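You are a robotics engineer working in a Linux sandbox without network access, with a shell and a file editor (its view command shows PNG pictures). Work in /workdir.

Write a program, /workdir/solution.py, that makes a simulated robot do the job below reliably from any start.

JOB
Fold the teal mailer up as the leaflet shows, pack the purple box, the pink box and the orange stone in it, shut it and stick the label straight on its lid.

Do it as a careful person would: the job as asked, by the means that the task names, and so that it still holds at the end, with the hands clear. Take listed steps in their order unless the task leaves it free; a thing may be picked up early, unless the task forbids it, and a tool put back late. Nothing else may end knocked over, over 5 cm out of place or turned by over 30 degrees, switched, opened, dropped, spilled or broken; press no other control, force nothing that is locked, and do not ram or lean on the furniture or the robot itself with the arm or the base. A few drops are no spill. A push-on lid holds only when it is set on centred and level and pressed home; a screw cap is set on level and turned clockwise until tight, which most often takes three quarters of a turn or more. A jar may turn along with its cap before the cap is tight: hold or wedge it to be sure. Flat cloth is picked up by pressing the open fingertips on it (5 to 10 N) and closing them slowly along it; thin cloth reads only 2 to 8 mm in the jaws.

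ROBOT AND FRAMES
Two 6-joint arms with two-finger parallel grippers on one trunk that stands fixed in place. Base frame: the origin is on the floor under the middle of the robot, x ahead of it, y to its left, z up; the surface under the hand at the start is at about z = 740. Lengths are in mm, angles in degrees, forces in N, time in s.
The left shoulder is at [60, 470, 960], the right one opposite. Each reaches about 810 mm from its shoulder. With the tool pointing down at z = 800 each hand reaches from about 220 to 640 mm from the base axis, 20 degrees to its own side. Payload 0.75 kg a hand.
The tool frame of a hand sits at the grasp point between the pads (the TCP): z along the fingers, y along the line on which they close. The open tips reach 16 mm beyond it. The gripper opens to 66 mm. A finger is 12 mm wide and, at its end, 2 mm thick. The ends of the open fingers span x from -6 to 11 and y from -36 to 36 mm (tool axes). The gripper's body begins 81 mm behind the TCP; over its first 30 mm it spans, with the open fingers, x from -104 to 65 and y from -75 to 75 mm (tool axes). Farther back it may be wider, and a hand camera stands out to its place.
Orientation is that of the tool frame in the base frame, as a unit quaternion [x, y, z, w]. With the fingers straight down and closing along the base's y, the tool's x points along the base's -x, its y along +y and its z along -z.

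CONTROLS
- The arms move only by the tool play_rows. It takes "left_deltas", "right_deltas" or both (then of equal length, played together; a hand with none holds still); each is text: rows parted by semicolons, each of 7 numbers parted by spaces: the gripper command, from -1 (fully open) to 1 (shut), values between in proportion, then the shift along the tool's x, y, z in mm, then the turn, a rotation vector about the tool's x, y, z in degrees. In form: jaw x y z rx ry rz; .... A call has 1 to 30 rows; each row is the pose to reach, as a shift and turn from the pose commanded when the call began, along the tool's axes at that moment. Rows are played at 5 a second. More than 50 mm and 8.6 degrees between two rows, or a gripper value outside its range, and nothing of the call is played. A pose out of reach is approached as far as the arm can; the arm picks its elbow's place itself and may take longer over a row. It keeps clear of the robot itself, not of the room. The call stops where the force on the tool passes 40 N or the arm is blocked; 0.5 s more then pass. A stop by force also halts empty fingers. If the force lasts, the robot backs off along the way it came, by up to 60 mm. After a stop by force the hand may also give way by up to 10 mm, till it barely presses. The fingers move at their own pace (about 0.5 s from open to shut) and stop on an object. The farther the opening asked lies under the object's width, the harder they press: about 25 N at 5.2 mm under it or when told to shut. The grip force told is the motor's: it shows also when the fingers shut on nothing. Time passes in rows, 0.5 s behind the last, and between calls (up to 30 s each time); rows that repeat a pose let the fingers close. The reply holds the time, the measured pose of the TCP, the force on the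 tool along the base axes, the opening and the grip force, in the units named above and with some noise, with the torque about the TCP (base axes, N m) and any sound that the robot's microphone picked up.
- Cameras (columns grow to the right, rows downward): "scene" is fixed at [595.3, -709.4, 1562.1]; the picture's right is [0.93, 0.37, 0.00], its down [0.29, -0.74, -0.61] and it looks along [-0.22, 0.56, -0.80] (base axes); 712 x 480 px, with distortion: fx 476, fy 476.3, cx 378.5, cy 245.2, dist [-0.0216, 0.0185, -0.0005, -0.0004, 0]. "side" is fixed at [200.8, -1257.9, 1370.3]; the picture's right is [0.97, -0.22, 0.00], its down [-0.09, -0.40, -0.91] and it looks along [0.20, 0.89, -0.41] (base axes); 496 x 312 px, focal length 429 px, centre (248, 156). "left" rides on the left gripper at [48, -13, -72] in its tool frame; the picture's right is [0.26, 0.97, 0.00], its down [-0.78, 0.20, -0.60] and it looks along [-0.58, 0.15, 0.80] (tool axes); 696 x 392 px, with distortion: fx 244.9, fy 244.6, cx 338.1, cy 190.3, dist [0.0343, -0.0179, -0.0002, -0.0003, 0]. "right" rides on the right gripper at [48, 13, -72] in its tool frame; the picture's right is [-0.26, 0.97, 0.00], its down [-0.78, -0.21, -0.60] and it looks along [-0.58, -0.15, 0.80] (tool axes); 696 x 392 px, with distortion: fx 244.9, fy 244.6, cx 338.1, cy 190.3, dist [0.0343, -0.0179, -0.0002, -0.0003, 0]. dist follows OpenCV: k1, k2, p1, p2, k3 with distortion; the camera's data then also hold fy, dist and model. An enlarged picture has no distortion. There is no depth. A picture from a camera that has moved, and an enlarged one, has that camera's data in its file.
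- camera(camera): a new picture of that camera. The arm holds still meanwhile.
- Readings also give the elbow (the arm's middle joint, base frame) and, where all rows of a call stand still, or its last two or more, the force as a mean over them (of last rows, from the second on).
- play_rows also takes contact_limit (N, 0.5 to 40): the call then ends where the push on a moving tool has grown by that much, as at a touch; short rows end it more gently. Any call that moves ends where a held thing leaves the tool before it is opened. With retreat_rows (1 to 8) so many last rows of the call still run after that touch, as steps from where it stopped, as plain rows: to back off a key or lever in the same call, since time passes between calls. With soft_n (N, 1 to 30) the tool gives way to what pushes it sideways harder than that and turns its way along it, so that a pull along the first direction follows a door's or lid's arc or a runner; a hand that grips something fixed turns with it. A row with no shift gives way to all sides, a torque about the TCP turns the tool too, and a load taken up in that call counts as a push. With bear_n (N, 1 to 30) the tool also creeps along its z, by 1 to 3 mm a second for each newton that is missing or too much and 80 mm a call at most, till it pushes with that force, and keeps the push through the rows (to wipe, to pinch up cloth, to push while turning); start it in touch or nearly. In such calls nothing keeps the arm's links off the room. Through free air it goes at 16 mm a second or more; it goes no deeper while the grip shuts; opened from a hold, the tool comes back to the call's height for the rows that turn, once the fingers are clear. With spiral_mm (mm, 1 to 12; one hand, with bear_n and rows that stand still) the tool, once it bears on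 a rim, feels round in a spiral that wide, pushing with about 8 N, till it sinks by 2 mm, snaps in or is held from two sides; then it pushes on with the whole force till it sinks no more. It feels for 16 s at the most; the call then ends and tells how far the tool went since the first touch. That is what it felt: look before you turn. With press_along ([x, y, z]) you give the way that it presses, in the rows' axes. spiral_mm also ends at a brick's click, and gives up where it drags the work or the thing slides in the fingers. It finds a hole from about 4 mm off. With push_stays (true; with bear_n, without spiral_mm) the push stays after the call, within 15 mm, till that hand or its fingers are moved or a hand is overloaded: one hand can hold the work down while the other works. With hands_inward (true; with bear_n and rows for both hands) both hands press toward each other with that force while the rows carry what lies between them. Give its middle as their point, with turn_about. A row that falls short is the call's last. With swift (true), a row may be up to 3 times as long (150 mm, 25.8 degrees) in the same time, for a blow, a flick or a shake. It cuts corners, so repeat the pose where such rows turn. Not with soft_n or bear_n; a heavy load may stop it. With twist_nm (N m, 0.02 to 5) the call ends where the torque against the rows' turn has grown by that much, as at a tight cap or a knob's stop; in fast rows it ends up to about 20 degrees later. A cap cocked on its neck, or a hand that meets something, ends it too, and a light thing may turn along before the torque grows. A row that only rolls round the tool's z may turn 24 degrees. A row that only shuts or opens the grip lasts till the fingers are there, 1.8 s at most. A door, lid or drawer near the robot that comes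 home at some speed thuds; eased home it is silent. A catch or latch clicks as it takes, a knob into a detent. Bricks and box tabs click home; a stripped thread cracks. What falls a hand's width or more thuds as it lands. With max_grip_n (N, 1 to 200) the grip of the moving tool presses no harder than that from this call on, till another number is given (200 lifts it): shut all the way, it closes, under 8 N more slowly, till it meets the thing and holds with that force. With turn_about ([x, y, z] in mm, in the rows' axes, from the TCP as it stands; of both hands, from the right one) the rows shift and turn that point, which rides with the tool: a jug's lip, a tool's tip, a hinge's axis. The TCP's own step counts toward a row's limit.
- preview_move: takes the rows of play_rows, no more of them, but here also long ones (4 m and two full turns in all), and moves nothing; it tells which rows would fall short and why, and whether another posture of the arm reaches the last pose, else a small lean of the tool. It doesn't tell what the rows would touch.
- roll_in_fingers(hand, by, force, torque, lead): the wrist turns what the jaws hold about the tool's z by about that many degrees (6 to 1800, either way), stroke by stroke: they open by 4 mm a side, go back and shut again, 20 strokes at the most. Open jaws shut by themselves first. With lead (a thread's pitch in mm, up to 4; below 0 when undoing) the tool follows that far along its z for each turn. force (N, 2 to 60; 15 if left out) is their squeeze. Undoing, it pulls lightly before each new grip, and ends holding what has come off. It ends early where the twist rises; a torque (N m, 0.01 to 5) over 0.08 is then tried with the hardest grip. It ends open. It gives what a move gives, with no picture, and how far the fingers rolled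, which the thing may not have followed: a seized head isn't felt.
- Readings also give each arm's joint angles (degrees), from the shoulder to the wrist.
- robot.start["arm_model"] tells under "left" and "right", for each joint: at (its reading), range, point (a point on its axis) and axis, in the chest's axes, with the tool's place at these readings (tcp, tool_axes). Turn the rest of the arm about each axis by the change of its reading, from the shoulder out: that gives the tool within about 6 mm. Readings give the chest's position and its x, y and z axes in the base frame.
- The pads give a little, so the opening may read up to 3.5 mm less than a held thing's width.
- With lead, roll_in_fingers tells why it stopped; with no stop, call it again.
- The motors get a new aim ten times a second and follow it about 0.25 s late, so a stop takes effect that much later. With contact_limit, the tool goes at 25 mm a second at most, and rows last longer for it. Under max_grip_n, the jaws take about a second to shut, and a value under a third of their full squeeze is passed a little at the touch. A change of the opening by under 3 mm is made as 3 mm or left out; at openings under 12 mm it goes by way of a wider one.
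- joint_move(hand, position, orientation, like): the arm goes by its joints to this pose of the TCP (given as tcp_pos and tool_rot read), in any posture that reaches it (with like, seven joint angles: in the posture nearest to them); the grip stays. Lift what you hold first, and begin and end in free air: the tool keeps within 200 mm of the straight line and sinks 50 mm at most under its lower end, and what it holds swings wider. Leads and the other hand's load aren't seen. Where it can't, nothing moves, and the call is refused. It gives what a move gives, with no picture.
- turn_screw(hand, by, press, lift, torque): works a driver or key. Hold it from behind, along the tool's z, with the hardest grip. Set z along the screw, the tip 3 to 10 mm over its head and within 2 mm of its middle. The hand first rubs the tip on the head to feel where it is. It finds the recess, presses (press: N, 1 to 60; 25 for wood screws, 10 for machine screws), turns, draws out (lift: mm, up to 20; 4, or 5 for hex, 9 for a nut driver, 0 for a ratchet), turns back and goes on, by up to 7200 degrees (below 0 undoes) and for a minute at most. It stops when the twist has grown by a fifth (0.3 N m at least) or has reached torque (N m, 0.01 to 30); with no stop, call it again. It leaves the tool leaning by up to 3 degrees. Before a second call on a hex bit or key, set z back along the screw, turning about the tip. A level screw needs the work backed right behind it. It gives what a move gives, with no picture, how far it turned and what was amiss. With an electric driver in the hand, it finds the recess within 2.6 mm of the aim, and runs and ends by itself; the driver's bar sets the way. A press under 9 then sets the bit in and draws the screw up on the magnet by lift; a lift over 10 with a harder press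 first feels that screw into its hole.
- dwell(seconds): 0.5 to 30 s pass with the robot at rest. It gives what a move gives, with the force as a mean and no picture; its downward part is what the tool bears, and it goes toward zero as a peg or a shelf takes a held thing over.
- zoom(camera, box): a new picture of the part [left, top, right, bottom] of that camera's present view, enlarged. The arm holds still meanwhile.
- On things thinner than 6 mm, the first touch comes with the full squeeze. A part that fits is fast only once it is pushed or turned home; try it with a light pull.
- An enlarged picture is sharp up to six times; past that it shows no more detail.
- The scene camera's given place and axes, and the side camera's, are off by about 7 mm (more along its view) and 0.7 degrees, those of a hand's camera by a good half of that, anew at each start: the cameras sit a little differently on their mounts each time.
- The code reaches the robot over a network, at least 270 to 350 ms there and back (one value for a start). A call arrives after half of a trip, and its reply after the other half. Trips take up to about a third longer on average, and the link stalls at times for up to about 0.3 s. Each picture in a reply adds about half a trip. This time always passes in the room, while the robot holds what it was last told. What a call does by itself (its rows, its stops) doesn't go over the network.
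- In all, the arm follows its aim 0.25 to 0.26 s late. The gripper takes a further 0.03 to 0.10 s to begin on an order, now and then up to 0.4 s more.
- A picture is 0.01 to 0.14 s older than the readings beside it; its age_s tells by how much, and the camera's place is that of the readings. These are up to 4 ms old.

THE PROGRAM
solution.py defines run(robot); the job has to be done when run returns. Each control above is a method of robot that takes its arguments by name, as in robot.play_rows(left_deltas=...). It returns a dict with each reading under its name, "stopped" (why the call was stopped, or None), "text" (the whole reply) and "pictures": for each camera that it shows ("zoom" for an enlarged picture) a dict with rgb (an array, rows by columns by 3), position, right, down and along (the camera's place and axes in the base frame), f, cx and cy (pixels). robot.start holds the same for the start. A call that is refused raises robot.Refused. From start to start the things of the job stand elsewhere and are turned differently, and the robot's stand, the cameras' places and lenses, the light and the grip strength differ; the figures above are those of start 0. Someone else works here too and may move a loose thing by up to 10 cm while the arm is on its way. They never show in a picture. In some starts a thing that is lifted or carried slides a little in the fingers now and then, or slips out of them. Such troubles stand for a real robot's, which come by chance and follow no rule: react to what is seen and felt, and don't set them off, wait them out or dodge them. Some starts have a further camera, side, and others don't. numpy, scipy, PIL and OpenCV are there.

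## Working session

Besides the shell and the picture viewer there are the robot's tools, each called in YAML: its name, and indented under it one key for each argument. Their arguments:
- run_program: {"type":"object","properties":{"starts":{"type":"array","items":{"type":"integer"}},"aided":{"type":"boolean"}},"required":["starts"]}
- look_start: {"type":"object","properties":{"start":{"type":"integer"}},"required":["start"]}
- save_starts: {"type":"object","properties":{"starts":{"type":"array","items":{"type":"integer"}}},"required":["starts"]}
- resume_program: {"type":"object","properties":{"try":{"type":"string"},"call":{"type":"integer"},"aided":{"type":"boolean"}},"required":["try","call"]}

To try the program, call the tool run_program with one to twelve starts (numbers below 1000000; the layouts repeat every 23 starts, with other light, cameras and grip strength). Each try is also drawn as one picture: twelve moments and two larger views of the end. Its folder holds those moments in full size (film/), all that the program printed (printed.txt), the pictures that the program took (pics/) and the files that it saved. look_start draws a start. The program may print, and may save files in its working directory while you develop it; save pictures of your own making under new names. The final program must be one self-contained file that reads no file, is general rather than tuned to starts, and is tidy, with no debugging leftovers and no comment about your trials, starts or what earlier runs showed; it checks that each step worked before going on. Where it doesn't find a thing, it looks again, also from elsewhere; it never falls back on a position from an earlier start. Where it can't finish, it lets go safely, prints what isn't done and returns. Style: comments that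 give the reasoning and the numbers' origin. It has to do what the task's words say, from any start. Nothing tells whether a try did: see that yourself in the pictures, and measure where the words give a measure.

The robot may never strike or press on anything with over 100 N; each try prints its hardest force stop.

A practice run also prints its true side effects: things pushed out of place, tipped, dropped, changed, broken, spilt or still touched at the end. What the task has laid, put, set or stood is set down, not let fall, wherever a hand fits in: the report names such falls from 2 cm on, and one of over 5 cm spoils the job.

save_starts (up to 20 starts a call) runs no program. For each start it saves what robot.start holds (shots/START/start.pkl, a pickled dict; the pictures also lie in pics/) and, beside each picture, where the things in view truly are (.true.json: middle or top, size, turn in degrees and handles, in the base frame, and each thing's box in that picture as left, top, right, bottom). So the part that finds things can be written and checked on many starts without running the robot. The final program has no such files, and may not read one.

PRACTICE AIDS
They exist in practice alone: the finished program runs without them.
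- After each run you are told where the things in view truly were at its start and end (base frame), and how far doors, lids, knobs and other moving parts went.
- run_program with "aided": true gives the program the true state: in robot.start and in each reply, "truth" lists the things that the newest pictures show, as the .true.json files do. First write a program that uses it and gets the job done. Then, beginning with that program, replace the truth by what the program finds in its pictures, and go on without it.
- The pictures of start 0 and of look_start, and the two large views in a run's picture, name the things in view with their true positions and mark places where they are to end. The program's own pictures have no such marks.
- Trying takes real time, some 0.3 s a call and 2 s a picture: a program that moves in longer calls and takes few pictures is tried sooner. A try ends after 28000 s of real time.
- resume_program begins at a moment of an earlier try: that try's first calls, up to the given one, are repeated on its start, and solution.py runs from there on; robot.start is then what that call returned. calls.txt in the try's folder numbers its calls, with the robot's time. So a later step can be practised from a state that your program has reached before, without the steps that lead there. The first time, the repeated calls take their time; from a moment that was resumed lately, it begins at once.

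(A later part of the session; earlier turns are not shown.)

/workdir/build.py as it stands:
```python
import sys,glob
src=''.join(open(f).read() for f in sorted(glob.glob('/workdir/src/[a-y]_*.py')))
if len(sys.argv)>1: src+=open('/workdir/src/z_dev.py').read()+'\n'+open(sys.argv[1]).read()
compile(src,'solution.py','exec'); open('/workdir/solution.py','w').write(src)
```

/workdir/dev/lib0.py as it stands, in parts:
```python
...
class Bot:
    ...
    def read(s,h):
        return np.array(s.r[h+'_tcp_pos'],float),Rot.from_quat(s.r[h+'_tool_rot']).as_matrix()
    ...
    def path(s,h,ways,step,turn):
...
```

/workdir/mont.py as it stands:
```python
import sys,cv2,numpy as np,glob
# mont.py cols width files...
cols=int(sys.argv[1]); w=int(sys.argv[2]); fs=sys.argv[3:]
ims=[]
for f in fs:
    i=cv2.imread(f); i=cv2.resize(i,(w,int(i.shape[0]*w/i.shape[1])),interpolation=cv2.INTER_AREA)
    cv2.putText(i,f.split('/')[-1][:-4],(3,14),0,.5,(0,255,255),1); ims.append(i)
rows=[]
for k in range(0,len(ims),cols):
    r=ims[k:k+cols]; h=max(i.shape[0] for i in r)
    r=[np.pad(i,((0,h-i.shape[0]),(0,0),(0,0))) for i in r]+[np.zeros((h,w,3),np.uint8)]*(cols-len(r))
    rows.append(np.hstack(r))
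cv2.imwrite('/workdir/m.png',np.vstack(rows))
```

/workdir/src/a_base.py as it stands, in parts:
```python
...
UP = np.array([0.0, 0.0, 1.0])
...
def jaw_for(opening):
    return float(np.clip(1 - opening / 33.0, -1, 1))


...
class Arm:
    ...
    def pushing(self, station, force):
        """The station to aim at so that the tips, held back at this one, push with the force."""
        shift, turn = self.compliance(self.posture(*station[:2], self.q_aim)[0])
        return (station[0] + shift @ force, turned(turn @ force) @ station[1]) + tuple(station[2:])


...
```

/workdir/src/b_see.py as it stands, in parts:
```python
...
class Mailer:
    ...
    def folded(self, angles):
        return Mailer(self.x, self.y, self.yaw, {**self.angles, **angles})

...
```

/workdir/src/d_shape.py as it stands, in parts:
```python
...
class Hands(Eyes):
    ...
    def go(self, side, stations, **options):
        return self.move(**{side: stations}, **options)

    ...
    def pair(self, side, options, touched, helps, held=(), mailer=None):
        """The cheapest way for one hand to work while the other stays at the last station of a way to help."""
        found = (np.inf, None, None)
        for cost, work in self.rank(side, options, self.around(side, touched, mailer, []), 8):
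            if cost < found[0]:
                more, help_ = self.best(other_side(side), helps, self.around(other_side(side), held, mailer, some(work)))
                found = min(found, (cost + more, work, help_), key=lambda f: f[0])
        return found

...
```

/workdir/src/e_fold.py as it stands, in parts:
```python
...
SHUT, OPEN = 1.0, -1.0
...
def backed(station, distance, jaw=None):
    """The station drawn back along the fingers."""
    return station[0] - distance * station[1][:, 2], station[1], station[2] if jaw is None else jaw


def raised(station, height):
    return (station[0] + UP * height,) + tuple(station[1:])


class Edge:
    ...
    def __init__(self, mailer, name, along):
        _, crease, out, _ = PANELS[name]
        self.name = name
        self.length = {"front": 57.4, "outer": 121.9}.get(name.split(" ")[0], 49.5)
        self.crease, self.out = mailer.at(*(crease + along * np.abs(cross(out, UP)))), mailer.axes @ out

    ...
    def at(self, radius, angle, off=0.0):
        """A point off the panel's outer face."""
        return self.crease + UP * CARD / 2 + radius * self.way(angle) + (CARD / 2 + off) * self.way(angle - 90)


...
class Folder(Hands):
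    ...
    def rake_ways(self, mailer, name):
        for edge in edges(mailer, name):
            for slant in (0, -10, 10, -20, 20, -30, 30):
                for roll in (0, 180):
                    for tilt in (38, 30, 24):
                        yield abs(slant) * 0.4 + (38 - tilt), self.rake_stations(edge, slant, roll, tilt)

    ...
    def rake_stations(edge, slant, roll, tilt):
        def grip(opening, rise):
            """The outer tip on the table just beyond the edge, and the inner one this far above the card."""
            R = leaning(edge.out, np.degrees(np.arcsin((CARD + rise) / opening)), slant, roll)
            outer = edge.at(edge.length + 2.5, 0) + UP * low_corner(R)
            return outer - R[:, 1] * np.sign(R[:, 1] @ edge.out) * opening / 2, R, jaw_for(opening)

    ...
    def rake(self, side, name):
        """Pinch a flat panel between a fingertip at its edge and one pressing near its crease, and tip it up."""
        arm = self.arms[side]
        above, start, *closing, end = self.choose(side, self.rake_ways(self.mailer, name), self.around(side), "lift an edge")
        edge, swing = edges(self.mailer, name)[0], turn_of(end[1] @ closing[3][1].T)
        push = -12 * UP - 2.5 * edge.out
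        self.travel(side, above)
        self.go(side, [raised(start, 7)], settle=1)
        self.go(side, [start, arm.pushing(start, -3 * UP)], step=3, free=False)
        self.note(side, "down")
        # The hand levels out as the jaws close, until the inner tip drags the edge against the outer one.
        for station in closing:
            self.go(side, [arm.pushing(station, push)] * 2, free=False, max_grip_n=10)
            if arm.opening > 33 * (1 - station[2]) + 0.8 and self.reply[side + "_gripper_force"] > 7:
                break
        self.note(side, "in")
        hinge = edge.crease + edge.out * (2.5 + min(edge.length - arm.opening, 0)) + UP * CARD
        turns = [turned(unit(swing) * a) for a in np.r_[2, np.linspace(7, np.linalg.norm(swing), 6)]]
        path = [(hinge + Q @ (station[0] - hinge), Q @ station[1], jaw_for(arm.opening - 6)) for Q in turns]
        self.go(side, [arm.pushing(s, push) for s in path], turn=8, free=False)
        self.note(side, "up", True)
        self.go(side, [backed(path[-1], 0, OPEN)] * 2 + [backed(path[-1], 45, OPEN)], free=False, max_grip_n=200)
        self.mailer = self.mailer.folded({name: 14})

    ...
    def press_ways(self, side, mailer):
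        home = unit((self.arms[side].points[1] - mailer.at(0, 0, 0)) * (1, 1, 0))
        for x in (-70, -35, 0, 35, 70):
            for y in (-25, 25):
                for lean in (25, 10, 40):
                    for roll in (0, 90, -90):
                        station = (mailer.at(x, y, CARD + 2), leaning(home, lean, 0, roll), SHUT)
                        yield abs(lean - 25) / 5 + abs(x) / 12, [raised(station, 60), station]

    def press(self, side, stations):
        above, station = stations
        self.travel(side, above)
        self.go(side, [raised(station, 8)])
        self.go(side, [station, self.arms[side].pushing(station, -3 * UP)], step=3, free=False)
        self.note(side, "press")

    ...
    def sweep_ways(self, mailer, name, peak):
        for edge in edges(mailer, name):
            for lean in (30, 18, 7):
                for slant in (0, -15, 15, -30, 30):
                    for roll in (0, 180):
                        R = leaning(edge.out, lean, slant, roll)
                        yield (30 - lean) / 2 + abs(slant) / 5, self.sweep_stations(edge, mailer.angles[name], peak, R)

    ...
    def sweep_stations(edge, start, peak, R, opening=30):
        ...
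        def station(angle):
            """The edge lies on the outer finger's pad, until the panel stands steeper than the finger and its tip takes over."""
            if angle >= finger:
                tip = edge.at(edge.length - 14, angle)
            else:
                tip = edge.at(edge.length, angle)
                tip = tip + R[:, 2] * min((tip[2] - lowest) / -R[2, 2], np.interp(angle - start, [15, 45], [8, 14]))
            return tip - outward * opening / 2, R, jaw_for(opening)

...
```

```bash
cd /workdir; sed -i 's/touched, mailer, \[\]), 8)/touched, mailer, []), 20)/' src/d_shape.py
python3 - <<'E'
s=open('src/e_fold.py').read()
s=s.replace('edge.at(edge.length + 2.5, 0)','edge.at(edge.length + 4.5, 0)')
s=s.replace('''        self.go(side, [raised(start, 7)], settle=1)
        self.go(side, [start, arm.pushing(start, -3 * UP)], step=3, free=False)
''','''        self.go(side, [raised(start, 7), start, arm.pushing(start, -3 * UP)], step=5, free=False)
''')
s=s.replace('(2.5 + min(edge.length - arm.opening, 0))','(4.5 + min(edge.length - arm.opening, 0))')
open('src/e_fold.py','w').write(s)
E
python3 build.py x.py && python3 dry.py 22 -v | grep -v ' A \[' | tail -14
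```

```text
   best right 0.2 room 53 gap 43 at [138.  75.  11.] z [-0.5, -0.0, -0.87] x [0.0, -1.0, -0.0]
   best right 0.1 room 76 gap 50 at [112. -77.  37.] z [0.0, 0.0, -1.0] x [0.7, -0.7, 0.0]
   best left 5.3 room 47 gap 19 at [-65. -53.  41.] z [0.5, -0.0, -0.87] x [-0.9, 0.0, -0.5]
   best right 0.2 room 53 gap 43 at [138.  75.  11.] z [-0.5, -0.0, -0.87] x [0.0, -1.0, -0.0]
   best right 0.4 room 76 gap 19 at [112. -77.  37.] z [0.0, 0.0, -1.0] x [0.7, -0.7, 0.0]
   best right 17.0 room 94 gap 15 at [211.  25.   4.] z [-0.12, 0.0, -0.99] x [0.0, -1.0, -0.0]
   best left 0.3 room 57 gap 50 at [-138.   75.   11.] z [0.5, 0.0, -0.87] x [0.0, -1.0, 0.0]
   best left 0.2 room 73 gap 50 at [-112.  -77.   37.] z [0.0, 0.0, -1.0] x [-0.7, -0.7, 0.0]
   best right 5.5 room 57 gap 19 at [ 65. -53.  41.] z [-0.5, -0.0, -0.87] x [0.9, 0.0, -0.5]
   best left 0.3 room 57 gap 46 at [-138.   75.   11.] z [0.5, 0.0, -0.87] x [0.0, -1.0, 0.0]
   best left 0.6 room 73 gap 19 at [-112.  -77.   37.] z [0.0, 0.0, -1.0] x [-0.7, -0.7, 0.0]
   best left 0.3 room 66 gap 46 at [-214.   25.   11.] z [0.5, 0.0, -0.87] x [0.0, -1.0, 0.0]
CHECKPOINT flat call 151
```

resume_program:
  try: "runs/026_start22"
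  call: 56
  aided: true

```text
start 22: the program crashed; ended at 162 s after 23 calls; force stops 0; side effects: parcel is still touched; picture: runs/044_start22/film.png
truly, at the start (base frame, mm): teal mailer middle [352.0, -22.0, 741.0], turned -92.0 degrees; purple box middle [481.0, 242.0, 748.0], turned -166.0 degrees; teal mailer inside top [356.0, -22.0, 743.0], turned -92.0 degrees; pink box middle [259.0, -388.0, 748.0], turned -93.0 degrees; orange stone middle [404.0, -512.0, 749.0], turned -100.0 degrees; label middle [342.0, -363.0, 815.0], turned -90.0 degrees; label feeder middle [379.0, -364.0, 777.0], turned -90.0 degrees; teal mailer right inner wall middle [347.0, -209.0, 741.0], turned to 0.0 degrees (shut 90.0, open 0.0); teal mailer front wall middle [271.0, -20.0, 741.0], turned to -0.0 degrees (shut 90.0, open 0.0); teal mailer right wall top middle [348.0, -177.0, 741.0], turned to 0.0 degrees (shut 90.0, open 0.0); teal mailer left front ear middle [275.0, 93.0, 741.0], turned to -0.0 degrees (shut 90.0, open 0.0); teal mailer left outer wall middle [355.0, 100.0, 741.0], turned to -0.0 degrees (shut 90.0, open 0.0); teal mailer right outer wall middle [349.0, -145.0, 741.0], turned to -0.0 degrees (shut 90.0, open 0.0); teal mailer left wall top middle [356.0, 133.0, 741.0], turned to 0.0 degrees (shut 90.0, open 0.0); teal mailer right front ear middle [269.0, -133.0, 741.0], turned to -0.0 degrees (shut 90.0, open 0.0); teal mailer back wall middle [434.0, -24.0, 741.0], turned to -0.0 degrees (shut 90.0, open 0.0)
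truly, at the end (base frame, mm): teal mailer middle [401.0, -4.0, 741.0], turned -84.0 degrees; purple box middle [481.0, 242.0, 748.0], turned -166.0 degrees; teal mailer inside top [405.0, -4.0, 743.0], turned -84.0 degrees; pink box middle [259.0, -388.0, 748.0], turned -93.0 degrees; orange stone middle [404.0, -512.0, 749.0], turned -100.0 degrees; label middle [342.0, -363.0, 815.0], turned -90.0 degrees; teal mailer left outer wall middle [387.0, 118.0, 742.0], turned to 0.1 degrees (shut 90.0, open 0.0); teal mailer left back ear middle [468.0, 117.0, 742.0], turned to 0.1 degrees (shut 90.0, open 0.0); teal mailer left wall top middle [384.0, 150.0, 742.0], turned to -0.0 degrees (shut 90.0, open 0.0); teal mailer back wall middle [482.0, 5.0, 742.0], turned to 0.0 degrees (shut 90.0, open 0.0); teal mailer left front ear middle [310.0, 99.0, 749.0], turned to 0.0 degrees (shut 90.0, open 0.0); teal mailer left inner wall middle [380.0, 181.0, 742.0], turned to -0.0 degrees (shut 90.0, open 0.0); teal mailer front wall middle [321.0, -13.0, 749.0], turned to 15.2 degrees (shut 90.0, open 0.0); teal mailer right front ear middle [334.0, -125.0, 749.0], turned to 0.0 degrees (shut 90.0, open 0.0); teal mailer left lid wing middle [550.0, 116.0, 742.0], turned to 0.1 degrees (shut 90.0, open 0.0); teal mailer right outer wall middle [414.0, -126.0, 742.0], turned to 0.0 degrees (shut 90.0, open 0.0)
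truly, parts that move: teal mailer right inner wall turns from 90 (shut) to 0 (open) degrees: 0 at the start, 0 to 0 on the way, 0 at the end; teal mailer front wall turns from 90 (shut) to 0 (open) degrees: -0 at the start, -0 to 37.4 on the way, 15.2 at the end; teal mailer right wall top turns from 90 (shut) to 0 (open) degrees: 0 at the start, 0 to 0 on the way, -0 at the end; teal mailer left front ear turns from 90 (shut) to 0 (open) degrees: -0 at the start, -0 to -0 on the way, 0 at the end; teal mailer left outer wall turns from 90 (shut) to 0 (open) degrees: -0 at the start, -0 to 0.1 on the way, 0.1 at the end; teal mailer right outer wall turns from 90 (shut) to 0 (open) degrees: -0 at the start, -0 to -0 on the way, 0 at the end; teal mailer left wall top turns from 90 (shut) to 0 (open) degrees: 0 at the start, 0 to 0 on the way, -0 at the end; teal mailer right front ear turns from 90 (shut) to 0 (open) degrees: -0 at the start, -0 to -0 on the way, 0 at the end
Traceback (most recent call last):
  File "solution.py", line 1295, in run
    J.sweep('right','front',162,None,w); see(J,'front','right',front=70)
                                         ~~~^^^^^^^^^^^^^^^^^^^^^^^^^^^^
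  File "solution.py", line 1272, in see
    for k,v in need.items(): assert J.mailer.angles[k.replace('_',' ')]>v,k
                                    ^^^^^^^^^^^^^^^^^^^^^^^^^^^^^^^^^^^^^
AssertionError: front
```

```bash
cd /workdir; W=220 ./L 5 320 | grep -v '   best' | sed 's/ B \[[^]]*\]//'
```

```text
/workdir/runs/044_start22
58 down A [  65.5 -115.9    0.2] aimz -1.4 F [ 4.  -2.1  8.4] o 66.0 0.0 other 3
61 in A [  65.6 -113.4    0.3] aimz -10.3 F [ 1.5 -2.7 18.5] o 58.8 7.1 other 3
62 up A [  66.3 -102.4   36.1] aimz 3.0 F [ 1.9 -8.5 19.4] o 57.2 8.2 other 2
63 up T: [389.0, -5.0, 741.0] -88.0 0 {'front': 37}
65 raked T: [392.0, -4.0, 742.0] -88.0 0 {'front': 14}
69 press A [-70.4  23.5   3.8] aimz 0.3 F [-1.5  0.3  5.7] o 0.0 20.6 other 4
73 outside A [  63.6 -116.3    7. ] aimz 11.1 F [-0.6 -0.2  2.2] o 29.8 0.0 other 9
74 under A [  65.  -100.8    6.8] aimz 12.4 F [ 5.  -3.9  1.8] o 30.0 1.0 other 6
75 under T: [396.0, -4.0, 741.0] -86.0 0 {'front': 15}
76 peak A [68.  16.  26.9] aimz 20.8 F [ 2.8 -3.6  2.3] o 29.8 0.0 other 6
77 peak T: [401.0, -4.0, 741.0] -84.0 0 {'front': 15}
79 front T: [401.0, -4.0, 741.0] -84.0 0 {'front': 15}
                                         ~~~^^^^^^^^^^^^^^^^^^^^^^^^^^^^
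  File "solution.py", line 1272, in see
    for k,v in need.items(): assert J.mailer.angles[k.replace('_',' ')]>v,k
                                    ^^^^^^^^^^^^^^^^^^^^^^^^^^^^^^^^^^^^^
AssertionError: front
```

```bash
cd /workdir; python3 - <<'E'
s=open('src/e_fold.py').read()
s=s.replace('''for tilt in (38, 30, 24):
                        yield abs(slant) * 0.4 + (38 - tilt),''','''for tilt in (50, 44, 38, 31):
                        yield abs(slant) * 0.4 + (50 - tilt) * 0.7,''')
s=s.replace('np.linspace(7, np.linalg.norm(swing), 6)','np.linspace(7, np.linalg.norm(swing), 7)')
s=s.replace('self.arms[side].pushing(station, -3 * UP)], step=3','self.arms[side].pushing(station, -15 * UP)], step=4')
s=s.replace('np.interp(angle - start, [15, 45], [8, 14])','np.interp(angle - start, [15, 45], [11, 14])')
s=s.replace('yield (30 - lean) / 2 + abs(slant) / 5, self.sweep','yield (30 - lean) / 2 + abs(slant) / 5 + edge.aside / 8, self.sweep')
s=s.replace('''        self.name = name
''','''        self.name, self.aside = name, abs(along) * (name == "front")
''')
s=s.replace('''yield abs(slant) * 0.4 + (50''','''yield edge.aside / 30 + abs(slant) * 0.4 + (50''')
s=s.replace("yield abs(lean - 25) / 5 + abs(x) / 12,","yield abs(lean - 25) / 5 + abs(x) / 7,")
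s=s.replace("folded({name: 14})","folded({name: 0.56 * (np.linalg.norm(swing) - 12)})")
open('src/e_fold.py','w').write(s)
E
python3 build.py x.py && python3 dry.py 22 -v | grep -v ' A \[' | head -8
```

```text
dry run ok
   best right 11.3 room 29 gap 33 at [ 65. -82.   3.] z [-0.17, 0.05, -0.98] x [1.0, 0.0, -0.2]
   best left 62.5 room 10 gap 5 at [-70.  25.   5.] z [0.35, 0.23, -0.91] x [0.8, 0.5, 0.4]
   best left 12.1 room 28 gap 18 at [-70.  25.   5.] z [0.35, 0.23, -0.91] x [0.5, -0.8, -0.0]
   best left 11.5 room 28 gap 19 at [-70.  25.   5.] z [0.35, 0.23, -0.91] x [0.5, -0.8, -0.0]
   best left 13.3 room 29 gap 16 at [-70.  25.   5.] z [0.35, 0.23, -0.91] x [-0.8, -0.5, -0.4]
CHECKPOINT front call 83
   best right 0.2 room 53 gap 43 at [138.  75.  11.] z [-0.5, -0.0, -0.87] x [0.0, -1.0, -0.0]
```

resume_program:
  try: "runs/026_start22"
  call: 56
  aided: true

```text
start 22: the program crashed; ended at 163 s after 23 calls; force stops 0; side effects: parcel left dust is still touched; picture: runs/045_start22/film.png
truly, at the start (base frame, mm): teal mailer middle [352.0, -22.0, 741.0], turned -92.0 degrees; purple box middle [481.0, 242.0, 748.0], turned -166.0 degrees; teal mailer inside top [356.0, -22.0, 743.0], turned -92.0 degrees; pink box middle [259.0, -388.0, 748.0], turned -93.0 degrees; orange stone middle [404.0, -512.0, 749.0], turned -100.0 degrees; label middle [342.0, -363.0, 815.0], turned -90.0 degrees; label feeder middle [379.0, -364.0, 777.0], turned -90.0 degrees; teal mailer right inner wall middle [347.0, -209.0, 741.0], turned to 0.0 degrees (shut 90.0, open 0.0); teal mailer front wall middle [271.0, -20.0, 741.0], turned to -0.0 degrees (shut 90.0, open 0.0); teal mailer right wall top middle [348.0, -177.0,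 741.0], turned to 0.0 degrees (shut 90.0, open 0.0); teal mailer left front ear middle [275.0, 93.0, 741.0], turned to -0.0 degrees (shut 90.0, open 0.0); teal mailer left outer wall middle [355.0, 100.0, 741.0], turned to -0.0 degrees (shut 90.0, open 0.0); teal mailer right outer wall middle [349.0, -145.0, 741.0], turned to -0.0 degrees (shut 90.0, open 0.0); teal mailer left wall top middle [356.0, 133.0, 741.0], turned to 0.0 degrees (shut 90.0, open 0.0); teal mailer right front ear middle [269.0, -133.0, 741.0], turned to -0.0 degrees (shut 90.0, open 0.0); teal mailer back wall middle [434.0, -24.0, 741.0], turned to -0.0 degrees (shut 90.0, open 0.0)
truly, at the end (base frame, mm): teal mailer middle [399.0, -29.0, 818.0], turned -43.0 degrees; purple box middle [481.0, 242.0, 748.0], turned -166.0 degrees; teal mailer inside top [401.0, -28.0, 821.0], turned -43.0 degrees; pink box middle [259.0, -388.0, 748.0], turned -93.0 degrees; orange stone middle [404.0, -512.0, 749.0], turned -100.0 degrees; label middle [342.0, -363.0, 815.0], turned -90.0 degrees; teal mailer front wall middle [345.0, -72.0, 776.0], turned to 21.1 degrees (shut 90.0, open 0.0); teal mailer back wall middle [450.0, 8.0, 869.0], turned to 1.6 degrees (shut 90.0, open 0.0); teal mailer left front ear middle [265.0, 3.0, 804.0], turned to 1.1 degrees (shut 90.0, open 0.0); teal mailer left outer wall middle [311.0, 51.0, 847.0], turned to 0.2 degrees (shut 90.0, open 0.0); teal mailer right front ear middle [427.0, -146.0, 750.0], turned to 2.6 degrees (shut 90.0, open 0.0); teal mailer left back ear middle [367.0, 76.0, 900.0], turned to 20.0 degrees (shut 90.0, open 0.0); teal mailer right outer wall middle [486.0, -110.0, 788.0], turned to 1.2 degrees (shut 90.0, open 0.0); teal mailer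 left wall top middle [288.0, 72.0, 855.0], turned to 1.1 degrees (shut 90.0, open 0.0); teal mailer right back ear middle [530.0, -67.0, 841.0], turned to 0.5 degrees (shut 90.0, open 0.0); teal mailer lid middle [500.0, 44.0, 920.0], turned to -0.3 degrees (shut 90.0, open 0.0)
truly, parts that move: teal mailer right inner wall turns from 90 (shut) to 0 (open) degrees: 0 at the start, 0 to 1.3 on the way, 1.3 at the end; teal mailer front wall turns from 90 (shut) to 0 (open) degrees: -0 at the start, -0 to 42.9 on the way, 21.1 at the end; teal mailer right wall top turns from 90 (shut) to 0 (open) degrees: 0 at the start, 0 to 1.3 on the way, 1.3 at the end; teal mailer left front ear turns from 90 (shut) to 0 (open) degrees: -0 at the start, -0 to 1.1 on the way, 1.1 at the end; teal mailer left outer wall turns from 90 (shut) to 0 (open) degrees: -0 at the start, -0.1 to 2.8 on the way, 0.2 at the end; teal mailer right outer wall turns from 90 (shut) to 0 (open) degrees: -0 at the start, -0 to 11 on the way, 1.2 at the end; teal mailer left wall top turns from 90 (shut) to 0 (open) degrees: 0 at the start, 0 to 1.3 on the way, 1.1 at the end; teal mailer right front ear turns from 90 (shut) to 0 (open) degrees: -0 at the start, -0 to 14 on the way, 2.6 at the end
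Traceback (most recent call last):
  File "solution.py", line 1295, in run
    J.sweep('right','front',162,None,w); see(J,'front','right',front=70)
                                         ~~~^^^^^^^^^^^^^^^^^^^^^^^^^^^^
  File "solution.py", line 1272, in see
    for k,v in need.items(): assert J.mailer.angles[k.replace('_',' ')]>v,k
                                    ^^^^^^^^^^^^^^^^^^^^^^^^^^^^^^^^^^^^^
AssertionError: front
```

```bash
cd /workdir; W=220 ./L 5 320 | grep -v '   best' | sed 's/ B \[[^]]*\]//'
```

```text
/workdir/runs/045_start22
58 down A [  64.2 -115.8    1.6] aimz -0.6 F [ 1.5 -1.8  8.2] o 66.0 0.0 other 4
61 in A [  65.4 -114.3    1.6] aimz -9.9 F [-0.6 -3.6 19.6] o 58.8 7.5 other 3
62 up A [ 65.7 -98.1  41.4] aimz 3.8 F [ 1.7 -6.7 19.3] o 56.4 6.9 other 2
63 up T: [389.0, -5.0, 741.0] -88.0 0 {'front': 43}
65 raked T: [417.0, -7.0, 773.0] -88.0 7 {'front': 17, 'back': -1}
69 press A [-71.7  23.3   0.7] aimz -19.9 F [-1.6 -0.1 16.5] o 0.0 21.9 other 1
73 outside A [  60.3 -106.4   20.4] aimz 15.1 F [13.8 -7.9 25.2] o 30.8 2.9 other 17
74 under A [  56.7 -103.8   19.5] aimz 16.5 F [ 14.7 -14.4  25.9] o 30.8 2.3 other 17
75 under T: [364.0, -8.0, 824.0] -89.0 67 {'Rfront ear': 1, 'Lwall top': 1, 'Louter': 3, 'Lfront ear': 1, 'front': 37}
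76 peak A [62.5 13.9 40.5] aimz 23.5 F [ 6.1 -6.5 12.2] o 29.8 0.0 other 18
77 peak T: [406.0, -19.0, 802.0] -46.0 49 {'Rinner': 1, 'Rwall top': 1, 'Router': 11, 'Rfront ear': 14, 'Lwall top': 1, 'front': 43, 'Lback ear': 20, 'back': 9}
79 front T: [399.0, -29.0, 818.0] -43.0 42 {'Router': 1, 'Rfront ear': 3, 'Lwall top': 1, 'Lfront ear': 1, 'front': 21, 'Lback ear': 20, 'back': 2}
                                         ~~~^^^^^^^^^^^^^^^^^^^^^^^^^^^^
  File "solution.py", line 1272, in see
    for k,v in need.items(): assert J.mailer.angles[k.replace('_',' ')]>v,k
                                    ^^^^^^^^^^^^^^^^^^^^^^^^^^^^^^^^^^^^^
AssertionError: front
```

```bash
cd /workdir; python3 mont.py 3 500 runs/045_start22/s/*.png; tail -26 runs/045_start22/calls.txt | cut -c1-200 | head -12
```

```text
54 108.1 s joint_move
55 108.5 s camera
56 112.8 s play_rows
57 117.7 s play_rows
58 120.8 s play_rows
59 122.1 s play_rows
60 123.4 s play_rows
61 124.7 s play_rows
62 127.2 s play_rows
63 127.5 s camera
64 129.4 s play_rows
65 129.8 s camera
```

View /workdir/m.png

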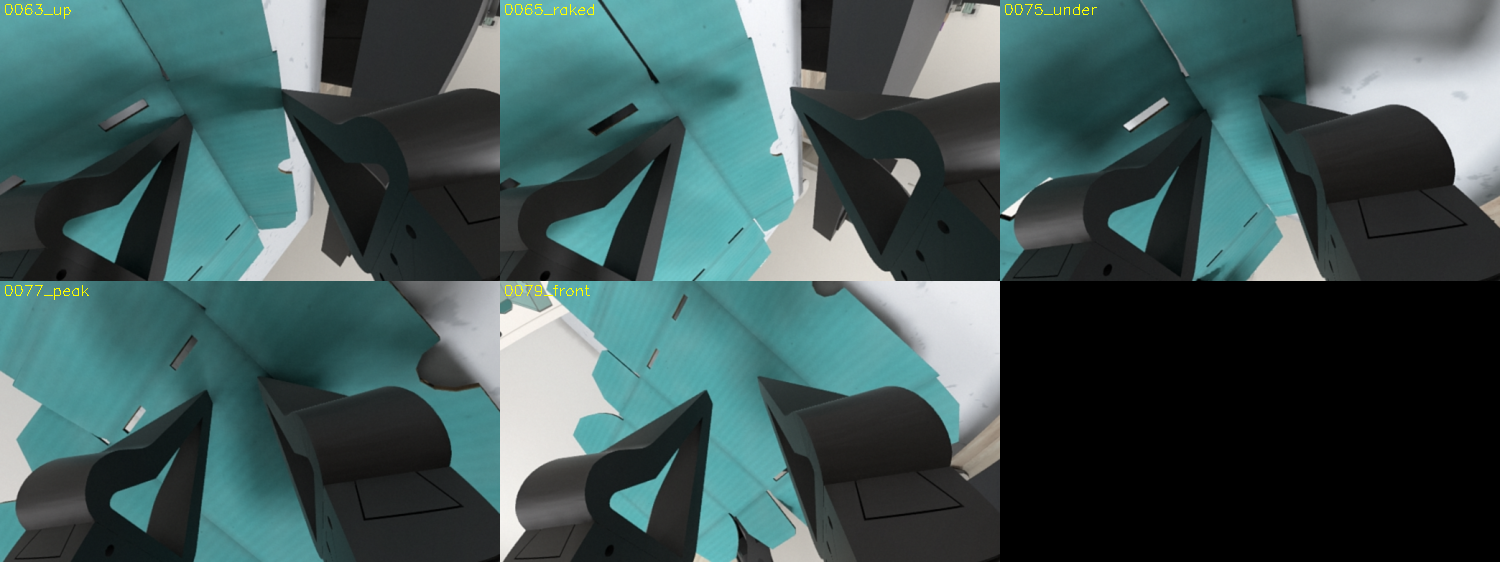

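```bash
cd /workdir; python3 - <<'E'
s=open('src/e_fold.py').read()
s=s.replace('''for tilt in (50, 44, 38, 31):
                        yield edge.aside / 30 + abs(slant) * 0.4 + (50 - tilt) * 0.7,''','''for tilt in (38, 31):
                        yield edge.aside / 30 + abs(slant) * 0.8 + (38 - tilt),''')
s=s.replace('np.linspace(7, np.linalg.norm(swing), 7)','np.linspace(7, np.linalg.norm(swing), 6)')
s=s.replace('jaw_for(arm.opening - 6)','jaw_for(arm.opening - 9)')
s=s.replace('''[arm.pushing(s, push) for s in path], turn=8, free=False)''','''[arm.pushing(s, -11 * UP) for s in path], turn=8, free=False, max_grip_n=6)''')
s=s.replace('''        self.go(side, [backed(path[-1], 0, OPEN)] * 2 + [backed(path[-1], 45, OPEN)], free=False, max_grip_n=200)
''','''        # The inner tip comes out of the crease upright, while the outer one swings clear of the edge.
        leave = [arm.pushing(s[:2] + (OPEN,), -2 * UP) for s in path[:2:-1]]
        self.go(side, leave + [raised(backed(path[3], 0, OPEN), h) for h in (6, 50)], turn=8, free=False, max_grip_n=200)
''')
s=s.replace("0.56 * (np.linalg.norm(swing) - 12)","0.56 * (np.linalg.norm(swing) - 11)")
open('src/e_fold.py','w').write(s)
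E
python3 build.py x.py && python3 dry.py 22 -v | grep -v ' A \[' | head -8
```

```text
dry run ok
   best right 3.6 room 26 gap 46 at [ 65. -82.   2.] z [0.0, 0.05, -1.0] x [1.0, 0.0, 0.0]
   best left 62.5 room 10 gap 5 at [-70.  25.   5.] z [0.35, 0.23, -0.91] x [0.8, 0.5, 0.4]
   best left 12.1 room 28 gap 18 at [-70.  25.   5.] z [0.35, 0.23, -0.91] x [0.5, -0.8, -0.0]
   best left 11.5 room 28 gap 19 at [-70.  25.   5.] z [0.35, 0.23, -0.91] x [0.5, -0.8, -0.0]
   best left 13.3 room 29 gap 16 at [-70.  25.   5.] z [0.35, 0.23, -0.91] x [-0.8, -0.5, -0.4]
CHECKPOINT front call 83
   best right 0.2 room 53 gap 43 at [138.  75.  11.] z [-0.5, -0.0, -0.87] x [0.0, -1.0, -0.0]
```

resume_program:
  try: "runs/026_start22"
  call: 56
  aided: true

```text
start 22: the program ran to its end; ended at 326 s after 96 calls; force stops 0; side effects: none; picture: runs/046_start22/film.png
truly, at the start (base frame, mm): teal mailer middle [352.0, -22.0, 741.0], turned -92.0 degrees; purple box middle [481.0, 242.0, 748.0], turned -166.0 degrees; teal mailer inside top [356.0, -22.0, 743.0], turned -92.0 degrees; pink box middle [259.0, -388.0, 748.0], turned -93.0 degrees; orange stone middle [404.0, -512.0, 749.0], turned -100.0 degrees; label middle [342.0, -363.0, 815.0], turned -90.0 degrees; label feeder middle [379.0, -364.0, 777.0], turned -90.0 degrees; teal mailer right inner wall middle [347.0, -209.0, 741.0], turned to 0.0 degrees (shut 90.0, open 0.0); teal mailer front wall middle [271.0, -20.0, 741.0], turned to -0.0 degrees (shut 90.0, open 0.0); teal mailer right wall top middle [348.0, -177.0, 741.0], turned to 0.0 degrees (shut 90.0, open 0.0); teal mailer left front ear middle [275.0, 93.0, 741.0], turned to -0.0 degrees (shut 90.0, open 0.0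); teal mailer left outer wall middle [355.0, 100.0, 741.0], turned to -0.0 degrees (shut 90.0, open 0.0); teal mailer right outer wall middle [349.0, -145.0, 741.0], turned to -0.0 degrees (shut 90.0, open 0.0); teal mailer left wall top middle [356.0, 133.0, 741.0], turned to 0.0 degrees (shut 90.0, open 0.0); teal mailer right front ear middle [269.0, -133.0, 741.0], turned to -0.0 degrees (shut 90.0, open 0.0); teal mailer back wall middle [434.0, -24.0, 741.0], turned to -0.0 degrees (shut 90.0, open 0.0)
truly, at the end (base frame, mm): teal mailer middle [405.0, -1.0, 742.0], turned -84.0 degrees; purple box middle [497.0, 246.0, 748.0], turned -161.0 degrees; teal mailer inside top [409.0, -1.0, 743.0], turned -84.0 degrees; pink box middle [259.0, -388.0, 748.0], turned -93.0 degrees; orange stone middle [404.0, -512.0, 749.0], turned -100.0 degrees; label middle [342.0, -363.0, 815.0], turned -90.0 degrees; label feeder middle [379.0, -364.0, 777.0], turned -90.0 degrees; teal mailer left inner wall middle [385.0, 179.0, 771.0], turned to 0.5 degrees (shut 90.0, open 0.0); teal mailer right inner wall middle [426.0, -186.0, 750.0], turned to -1.2 degrees (shut 90.0, open 0.0); teal mailer left wall top middle [388.0, 150.0, 761.0], turned to 0.3 degrees (shut 90.0, open 0.0); teal mailer right front ear middle [366.0, -117.0, 771.0], turned to 26.1 degrees (shut 90.0, open 0.0); teal mailer right wall top middle [422.0, -155.0, 743.0], turned to 15.1 degrees (shut 90.0, open 0.0); teal mailer left outer wall middle [392.0, 119.0, 751.0], turned to 18.4 degrees (shut 90.0, open 0.0); teal mailer left front ear middle [356.0, 86.0, 775.0], turned to 84.8 degrees (shut 90.0, open 0.0); teal mailer right outer wall middle [419.0, -123.0, 742.0], turned to 0.2 degrees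 (shut 90.0, open 0.0); mailer leaflet middle [669.0, -342.0, 873.0], turned -94.0 degrees
truly, parts that move: teal mailer right inner wall turns from 90 (shut) to 0 (open) degrees: 0 at the start, -1.2 to 1.6 on the way, -1.2 at the end; teal mailer front wall turns from 90 (shut) to 0 (open) degrees: -0 at the start, -0 to 135.3 on the way, 72.4 at the end; teal mailer right wall top turns from 90 (shut) to 0 (open) degrees: 0 at the start, -1.2 to 17.6 on the way, 15.1 at the end; teal mailer left front ear turns from 90 (shut) to 0 (open) degrees: -0 at the start, -2.8 to 158.8 on the way, 84.8 at the end; teal mailer left outer wall turns from 90 (shut) to 0 (open) degrees: -0 at the start, -5.2 to 53.2 on the way, 18.4 at the end; teal mailer right outer wall turns from 90 (shut) to 0 (open) degrees: -0 at the start, -4.9 to 3.1 on the way, 0.2 at the end; teal mailer left wall top turns from 90 (shut) to 0 (open) degrees: 0 at the start, -1.5 to 8.6 on the way, 0.3 at the end; teal mailer right front ear turns from 90 (shut) to 0 (open) degrees: -0 at the start, -1.8 to 51.9 on the way, 26.1 at the end
```

```bash
cd /workdir; W=220 ./L 5 320 | grep -v '   best' | sed '/ \(in\|up\|down\) A/! s/ B \[[^]]*\]//'
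```

```text
/workdir/runs/046_start22
58 down A [  64.2 -115.3    0.5] B [ 64.1 -49.4   3.8] aimz -1.4 F [ 2.5 -1.3  8.7] o 66.0 0.0 other 4
61 in A [  64.6 -113.3    0.5] B [ 64.1 -54.1   3.2] aimz -10.3 F [-2.1 -2.2 21. ] o 59.2 8.2 other 3
62 up A [  65.5 -101.9   36.5] B [ 64.8 -54.2   4.2] aimz 5.2 F [ 2.9 -3.9 16.5] o 57.6 4.2 other 2
63 up T: [389.0, -5.0, 741.0] -88.0 0 {'front': 38}
65 raked T: [390.0, -5.0, 742.0] -88.0 0 {'front': 14}
69 press A [-69.2  23.6   3.6] aimz -18.3 F [-1.4  0.1 20.6] o 0.0 22.4 other 3
73 outside A [  35.4 -117.8    4.3] aimz 5.5 F [ 1.3 -1.2  4.6] o 29.4 0.1 other 22
74 under A [  33.6 -110.4    4.4] aimz 7.1 F [  8.5 -10.7   6.5] o 30.4 2.3 other 20
75 under T: [390.0, -5.0, 741.0] -88.0 0 {'front': 7}
76 peak A [ 27.4 -20.2  28.2] aimz 18.1 F [ 6.3 -9.1 15.7] o 30.4 2.6 other 19
77 peak T: [398.0, -4.0, 741.0] -84.0 0 {'Rfront ear': -2, 'Lfront ear': -3, 'front': 135}
79 front T: [398.0, -4.0, 741.0] -84.0 0 {'Rfront ear': -1, 'Lfront ear': -1, 'front': 72}
CHECKPOINT front call 81
85 pinch A [-62.4 -53.   44.1] aimz 40.9 F [-0.1  0.3  0. ] o 2.2 29.1 other 2
89 outside A [150.5  75.    3.2] aimz 10.6 F [ 1.6 -2.9  2.8] o 29.6 0.1 other 4
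91 under A [134.9  76.7   3.6] aimz 10.6 F [ 1.5 -3.3  1.1] o 29.6 0.5 other 6
92 under T: [398.0, -3.0, 742.0] -83.0 0 {'Rfront ear': -1, 'Rback ear': 9, 'Lfront ear': -1, 'front': 89}
93 peak A [59.1 77.  18.5] aimz 23.7 F [ 3.2 -5.1  1.9] o 29.6 0.1 other 7
94 peak T: [401.0, -1.0, 741.0] -82.0 0 {'Rback ear': 151, 'Lfront ear': -1, 'front': 89}
96 ear T: [401.0, -1.0, 742.0] -82.0 0 {'Rback ear': 80, 'Lfront ear': -1, 'front': 89}
99 peak A [103.6  -3.1  37.1] aimz 36.9 F [18.6 -5.9  6.2] o 0.0 22.7 other 14
100 peak T: [418.0, 19.0, 741.0] -69.0 0 {'Rfront ear': 52, 'Rback ear': 80, 'Lfront ear': -1, 'front': 93}
102 fear T: [407.0, 4.0, 742.0] -80.0 0 {'Rfront ear': 26, 'Rback ear': 80, 'Lfront ear': -1, 'front': 90}
106 outside A [227.2  24.3   3. ] aimz 10.6 F [ 0.3 -5.   2.9] o 30.0 0.1 other 4
108 under A [215.9  28.7   2.3] aimz 10.6 F [ 4.2 -3.6  1.6] o 30.4 1.0 other 8
109 under T: [400.0, 1.0, 742.0] -82.0 0 {'Rinner': 2, 'Rwall top': 2, 'Router': 3, 'Rfront ear': 26, 'Rback ear': 80, 'Lfront ear': -1, 'front': 90}
110 peak A [148.5  26.1  94.9] aimz 101.7 F [-0.2  0.  -3.7] o 30.0 0.0 other 6
111 peak T: [400.0, 0.0, 742.0] -82.0 0 {'Rwall top': 18, 'Rfront ear': 26, 'Rback ear': 80, 'Lfront ear': -1, 'front': 89}
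113 side T: [400.0, 0.0, 742.0] -82.0 0 {'Rinner': -1, 'Rwall top': 15, 'Rfront ear': 26, 'Rback ear': 80, 'Lfront ear': -1, 'front': 89}
119 pinch A [ 63.9 -51.9  44.5] aimz 40.9 F [-2.7  3.8  0.1] o 2.4 29.3 other 3
124 outside A [-151.4   75.1    3.8] aimz 10.6 F [-2.9 -2.7  2.3] o 30.0 0.1 other 3
126 under A [-135.    77.1    2.5] aimz 10.6 F [-3.7 -2.7  1.4] o 30.2 0.7 other 7
127 under T: [403.0, 2.0, 742.0] -83.0 0 {'Rwall top': 15, 'Rfront ear': 26, 'Lfront ear': -1, 'front': 90, 'Lback ear': 13}
128 peak A [-60.4  77.1  16.6] aimz 23.7 F [-5.3 -4.7  2. ] o 30.0 0.2 other 8
129 peak T: [404.0, 1.0, 742.0] -84.0 0 {'Rinner': -1, 'Rwall top': 15, 'Rfront ear': 26, 'front': 90, 'Lback ear': 157}
131 ear T: [405.0, 1.0, 742.0] -84.0 0 {'Rinner': -1, 'Rwall top': 15, 'Rfront ear': 26, 'Rback ear': 80, 'front': 90, 'Lback ear': 83}
134 peak A [-70.9 -23.8  38.3] aimz 36.9 F [-7.2 -2.   3. ] o 0.0 22.7 other 10
135 peak T: [410.0, -2.0, 742.0] -86.0 0 {'Rinner': -1, 'Rwall top': 15, 'Rfront ear': 26, 'Lfront ear': 159, 'front': 91, 'Lback ear': 83}
137 fear T: [408.0, -1.0, 742.0] -84.0 0 {'Rinner': -1, 'Rwall top': 15, 'Rfront ear': 26, 'Rback ear': 80, 'Lfront ear': 85, 'front': 90}
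141 outside A [-226.2   25.3    2.8] aimz 10.6 F [-1.7 -1.9  3.6] o 30.0 0.4 other 4
143 under A [-215.6   29.1    2. ] aimz 10.6 F [-5.4 -2.8  1.3] o 30.4 1.2 other 9
144 under T: [404.0, -2.0, 742.0] -83.0 0 {'Rinner': -1, 'Rwall top': 15, 'Linner': 1, 'Rfront ear': 26, 'Lwall top': 2, 'Louter': 3, 'Lfront ear': 85, 'front': 91, 'Lback ear': 83}
145 peak A [-150.9   27.    93.7] aimz 101.7 F [-5.  -4.5  0.3] o 30.0 0.7 other 10
146 peak T: [405.0, -2.0, 742.0] -84.0 0 {'Rinner': -1, 'Rwall top': 15, 'Linner': 8, 'Rfront ear': 26, 'Lwall top': 9, 'Louter': 53, 'Lfront ear': 87, 'front': 91, 'Lback ear': 83}
148 side T: [405.0, -1.0, 742.0] -84.0 0 {'Rinner': -1, 'Rwall top': 15, 'Rfront ear': 26, 'Rback ear': 80, 'Louter': 18, 'front': 91, 'Lback ear': 83}
152 end T: [405.0, -1.0, 742.0] -84.0 0 {'Rinner': -1, 'Rwall top': 15, 'Rfront ear': 26, 'Louter': 18, 'Lfront ear': 85}
CHECKPOINT flat call 152
```

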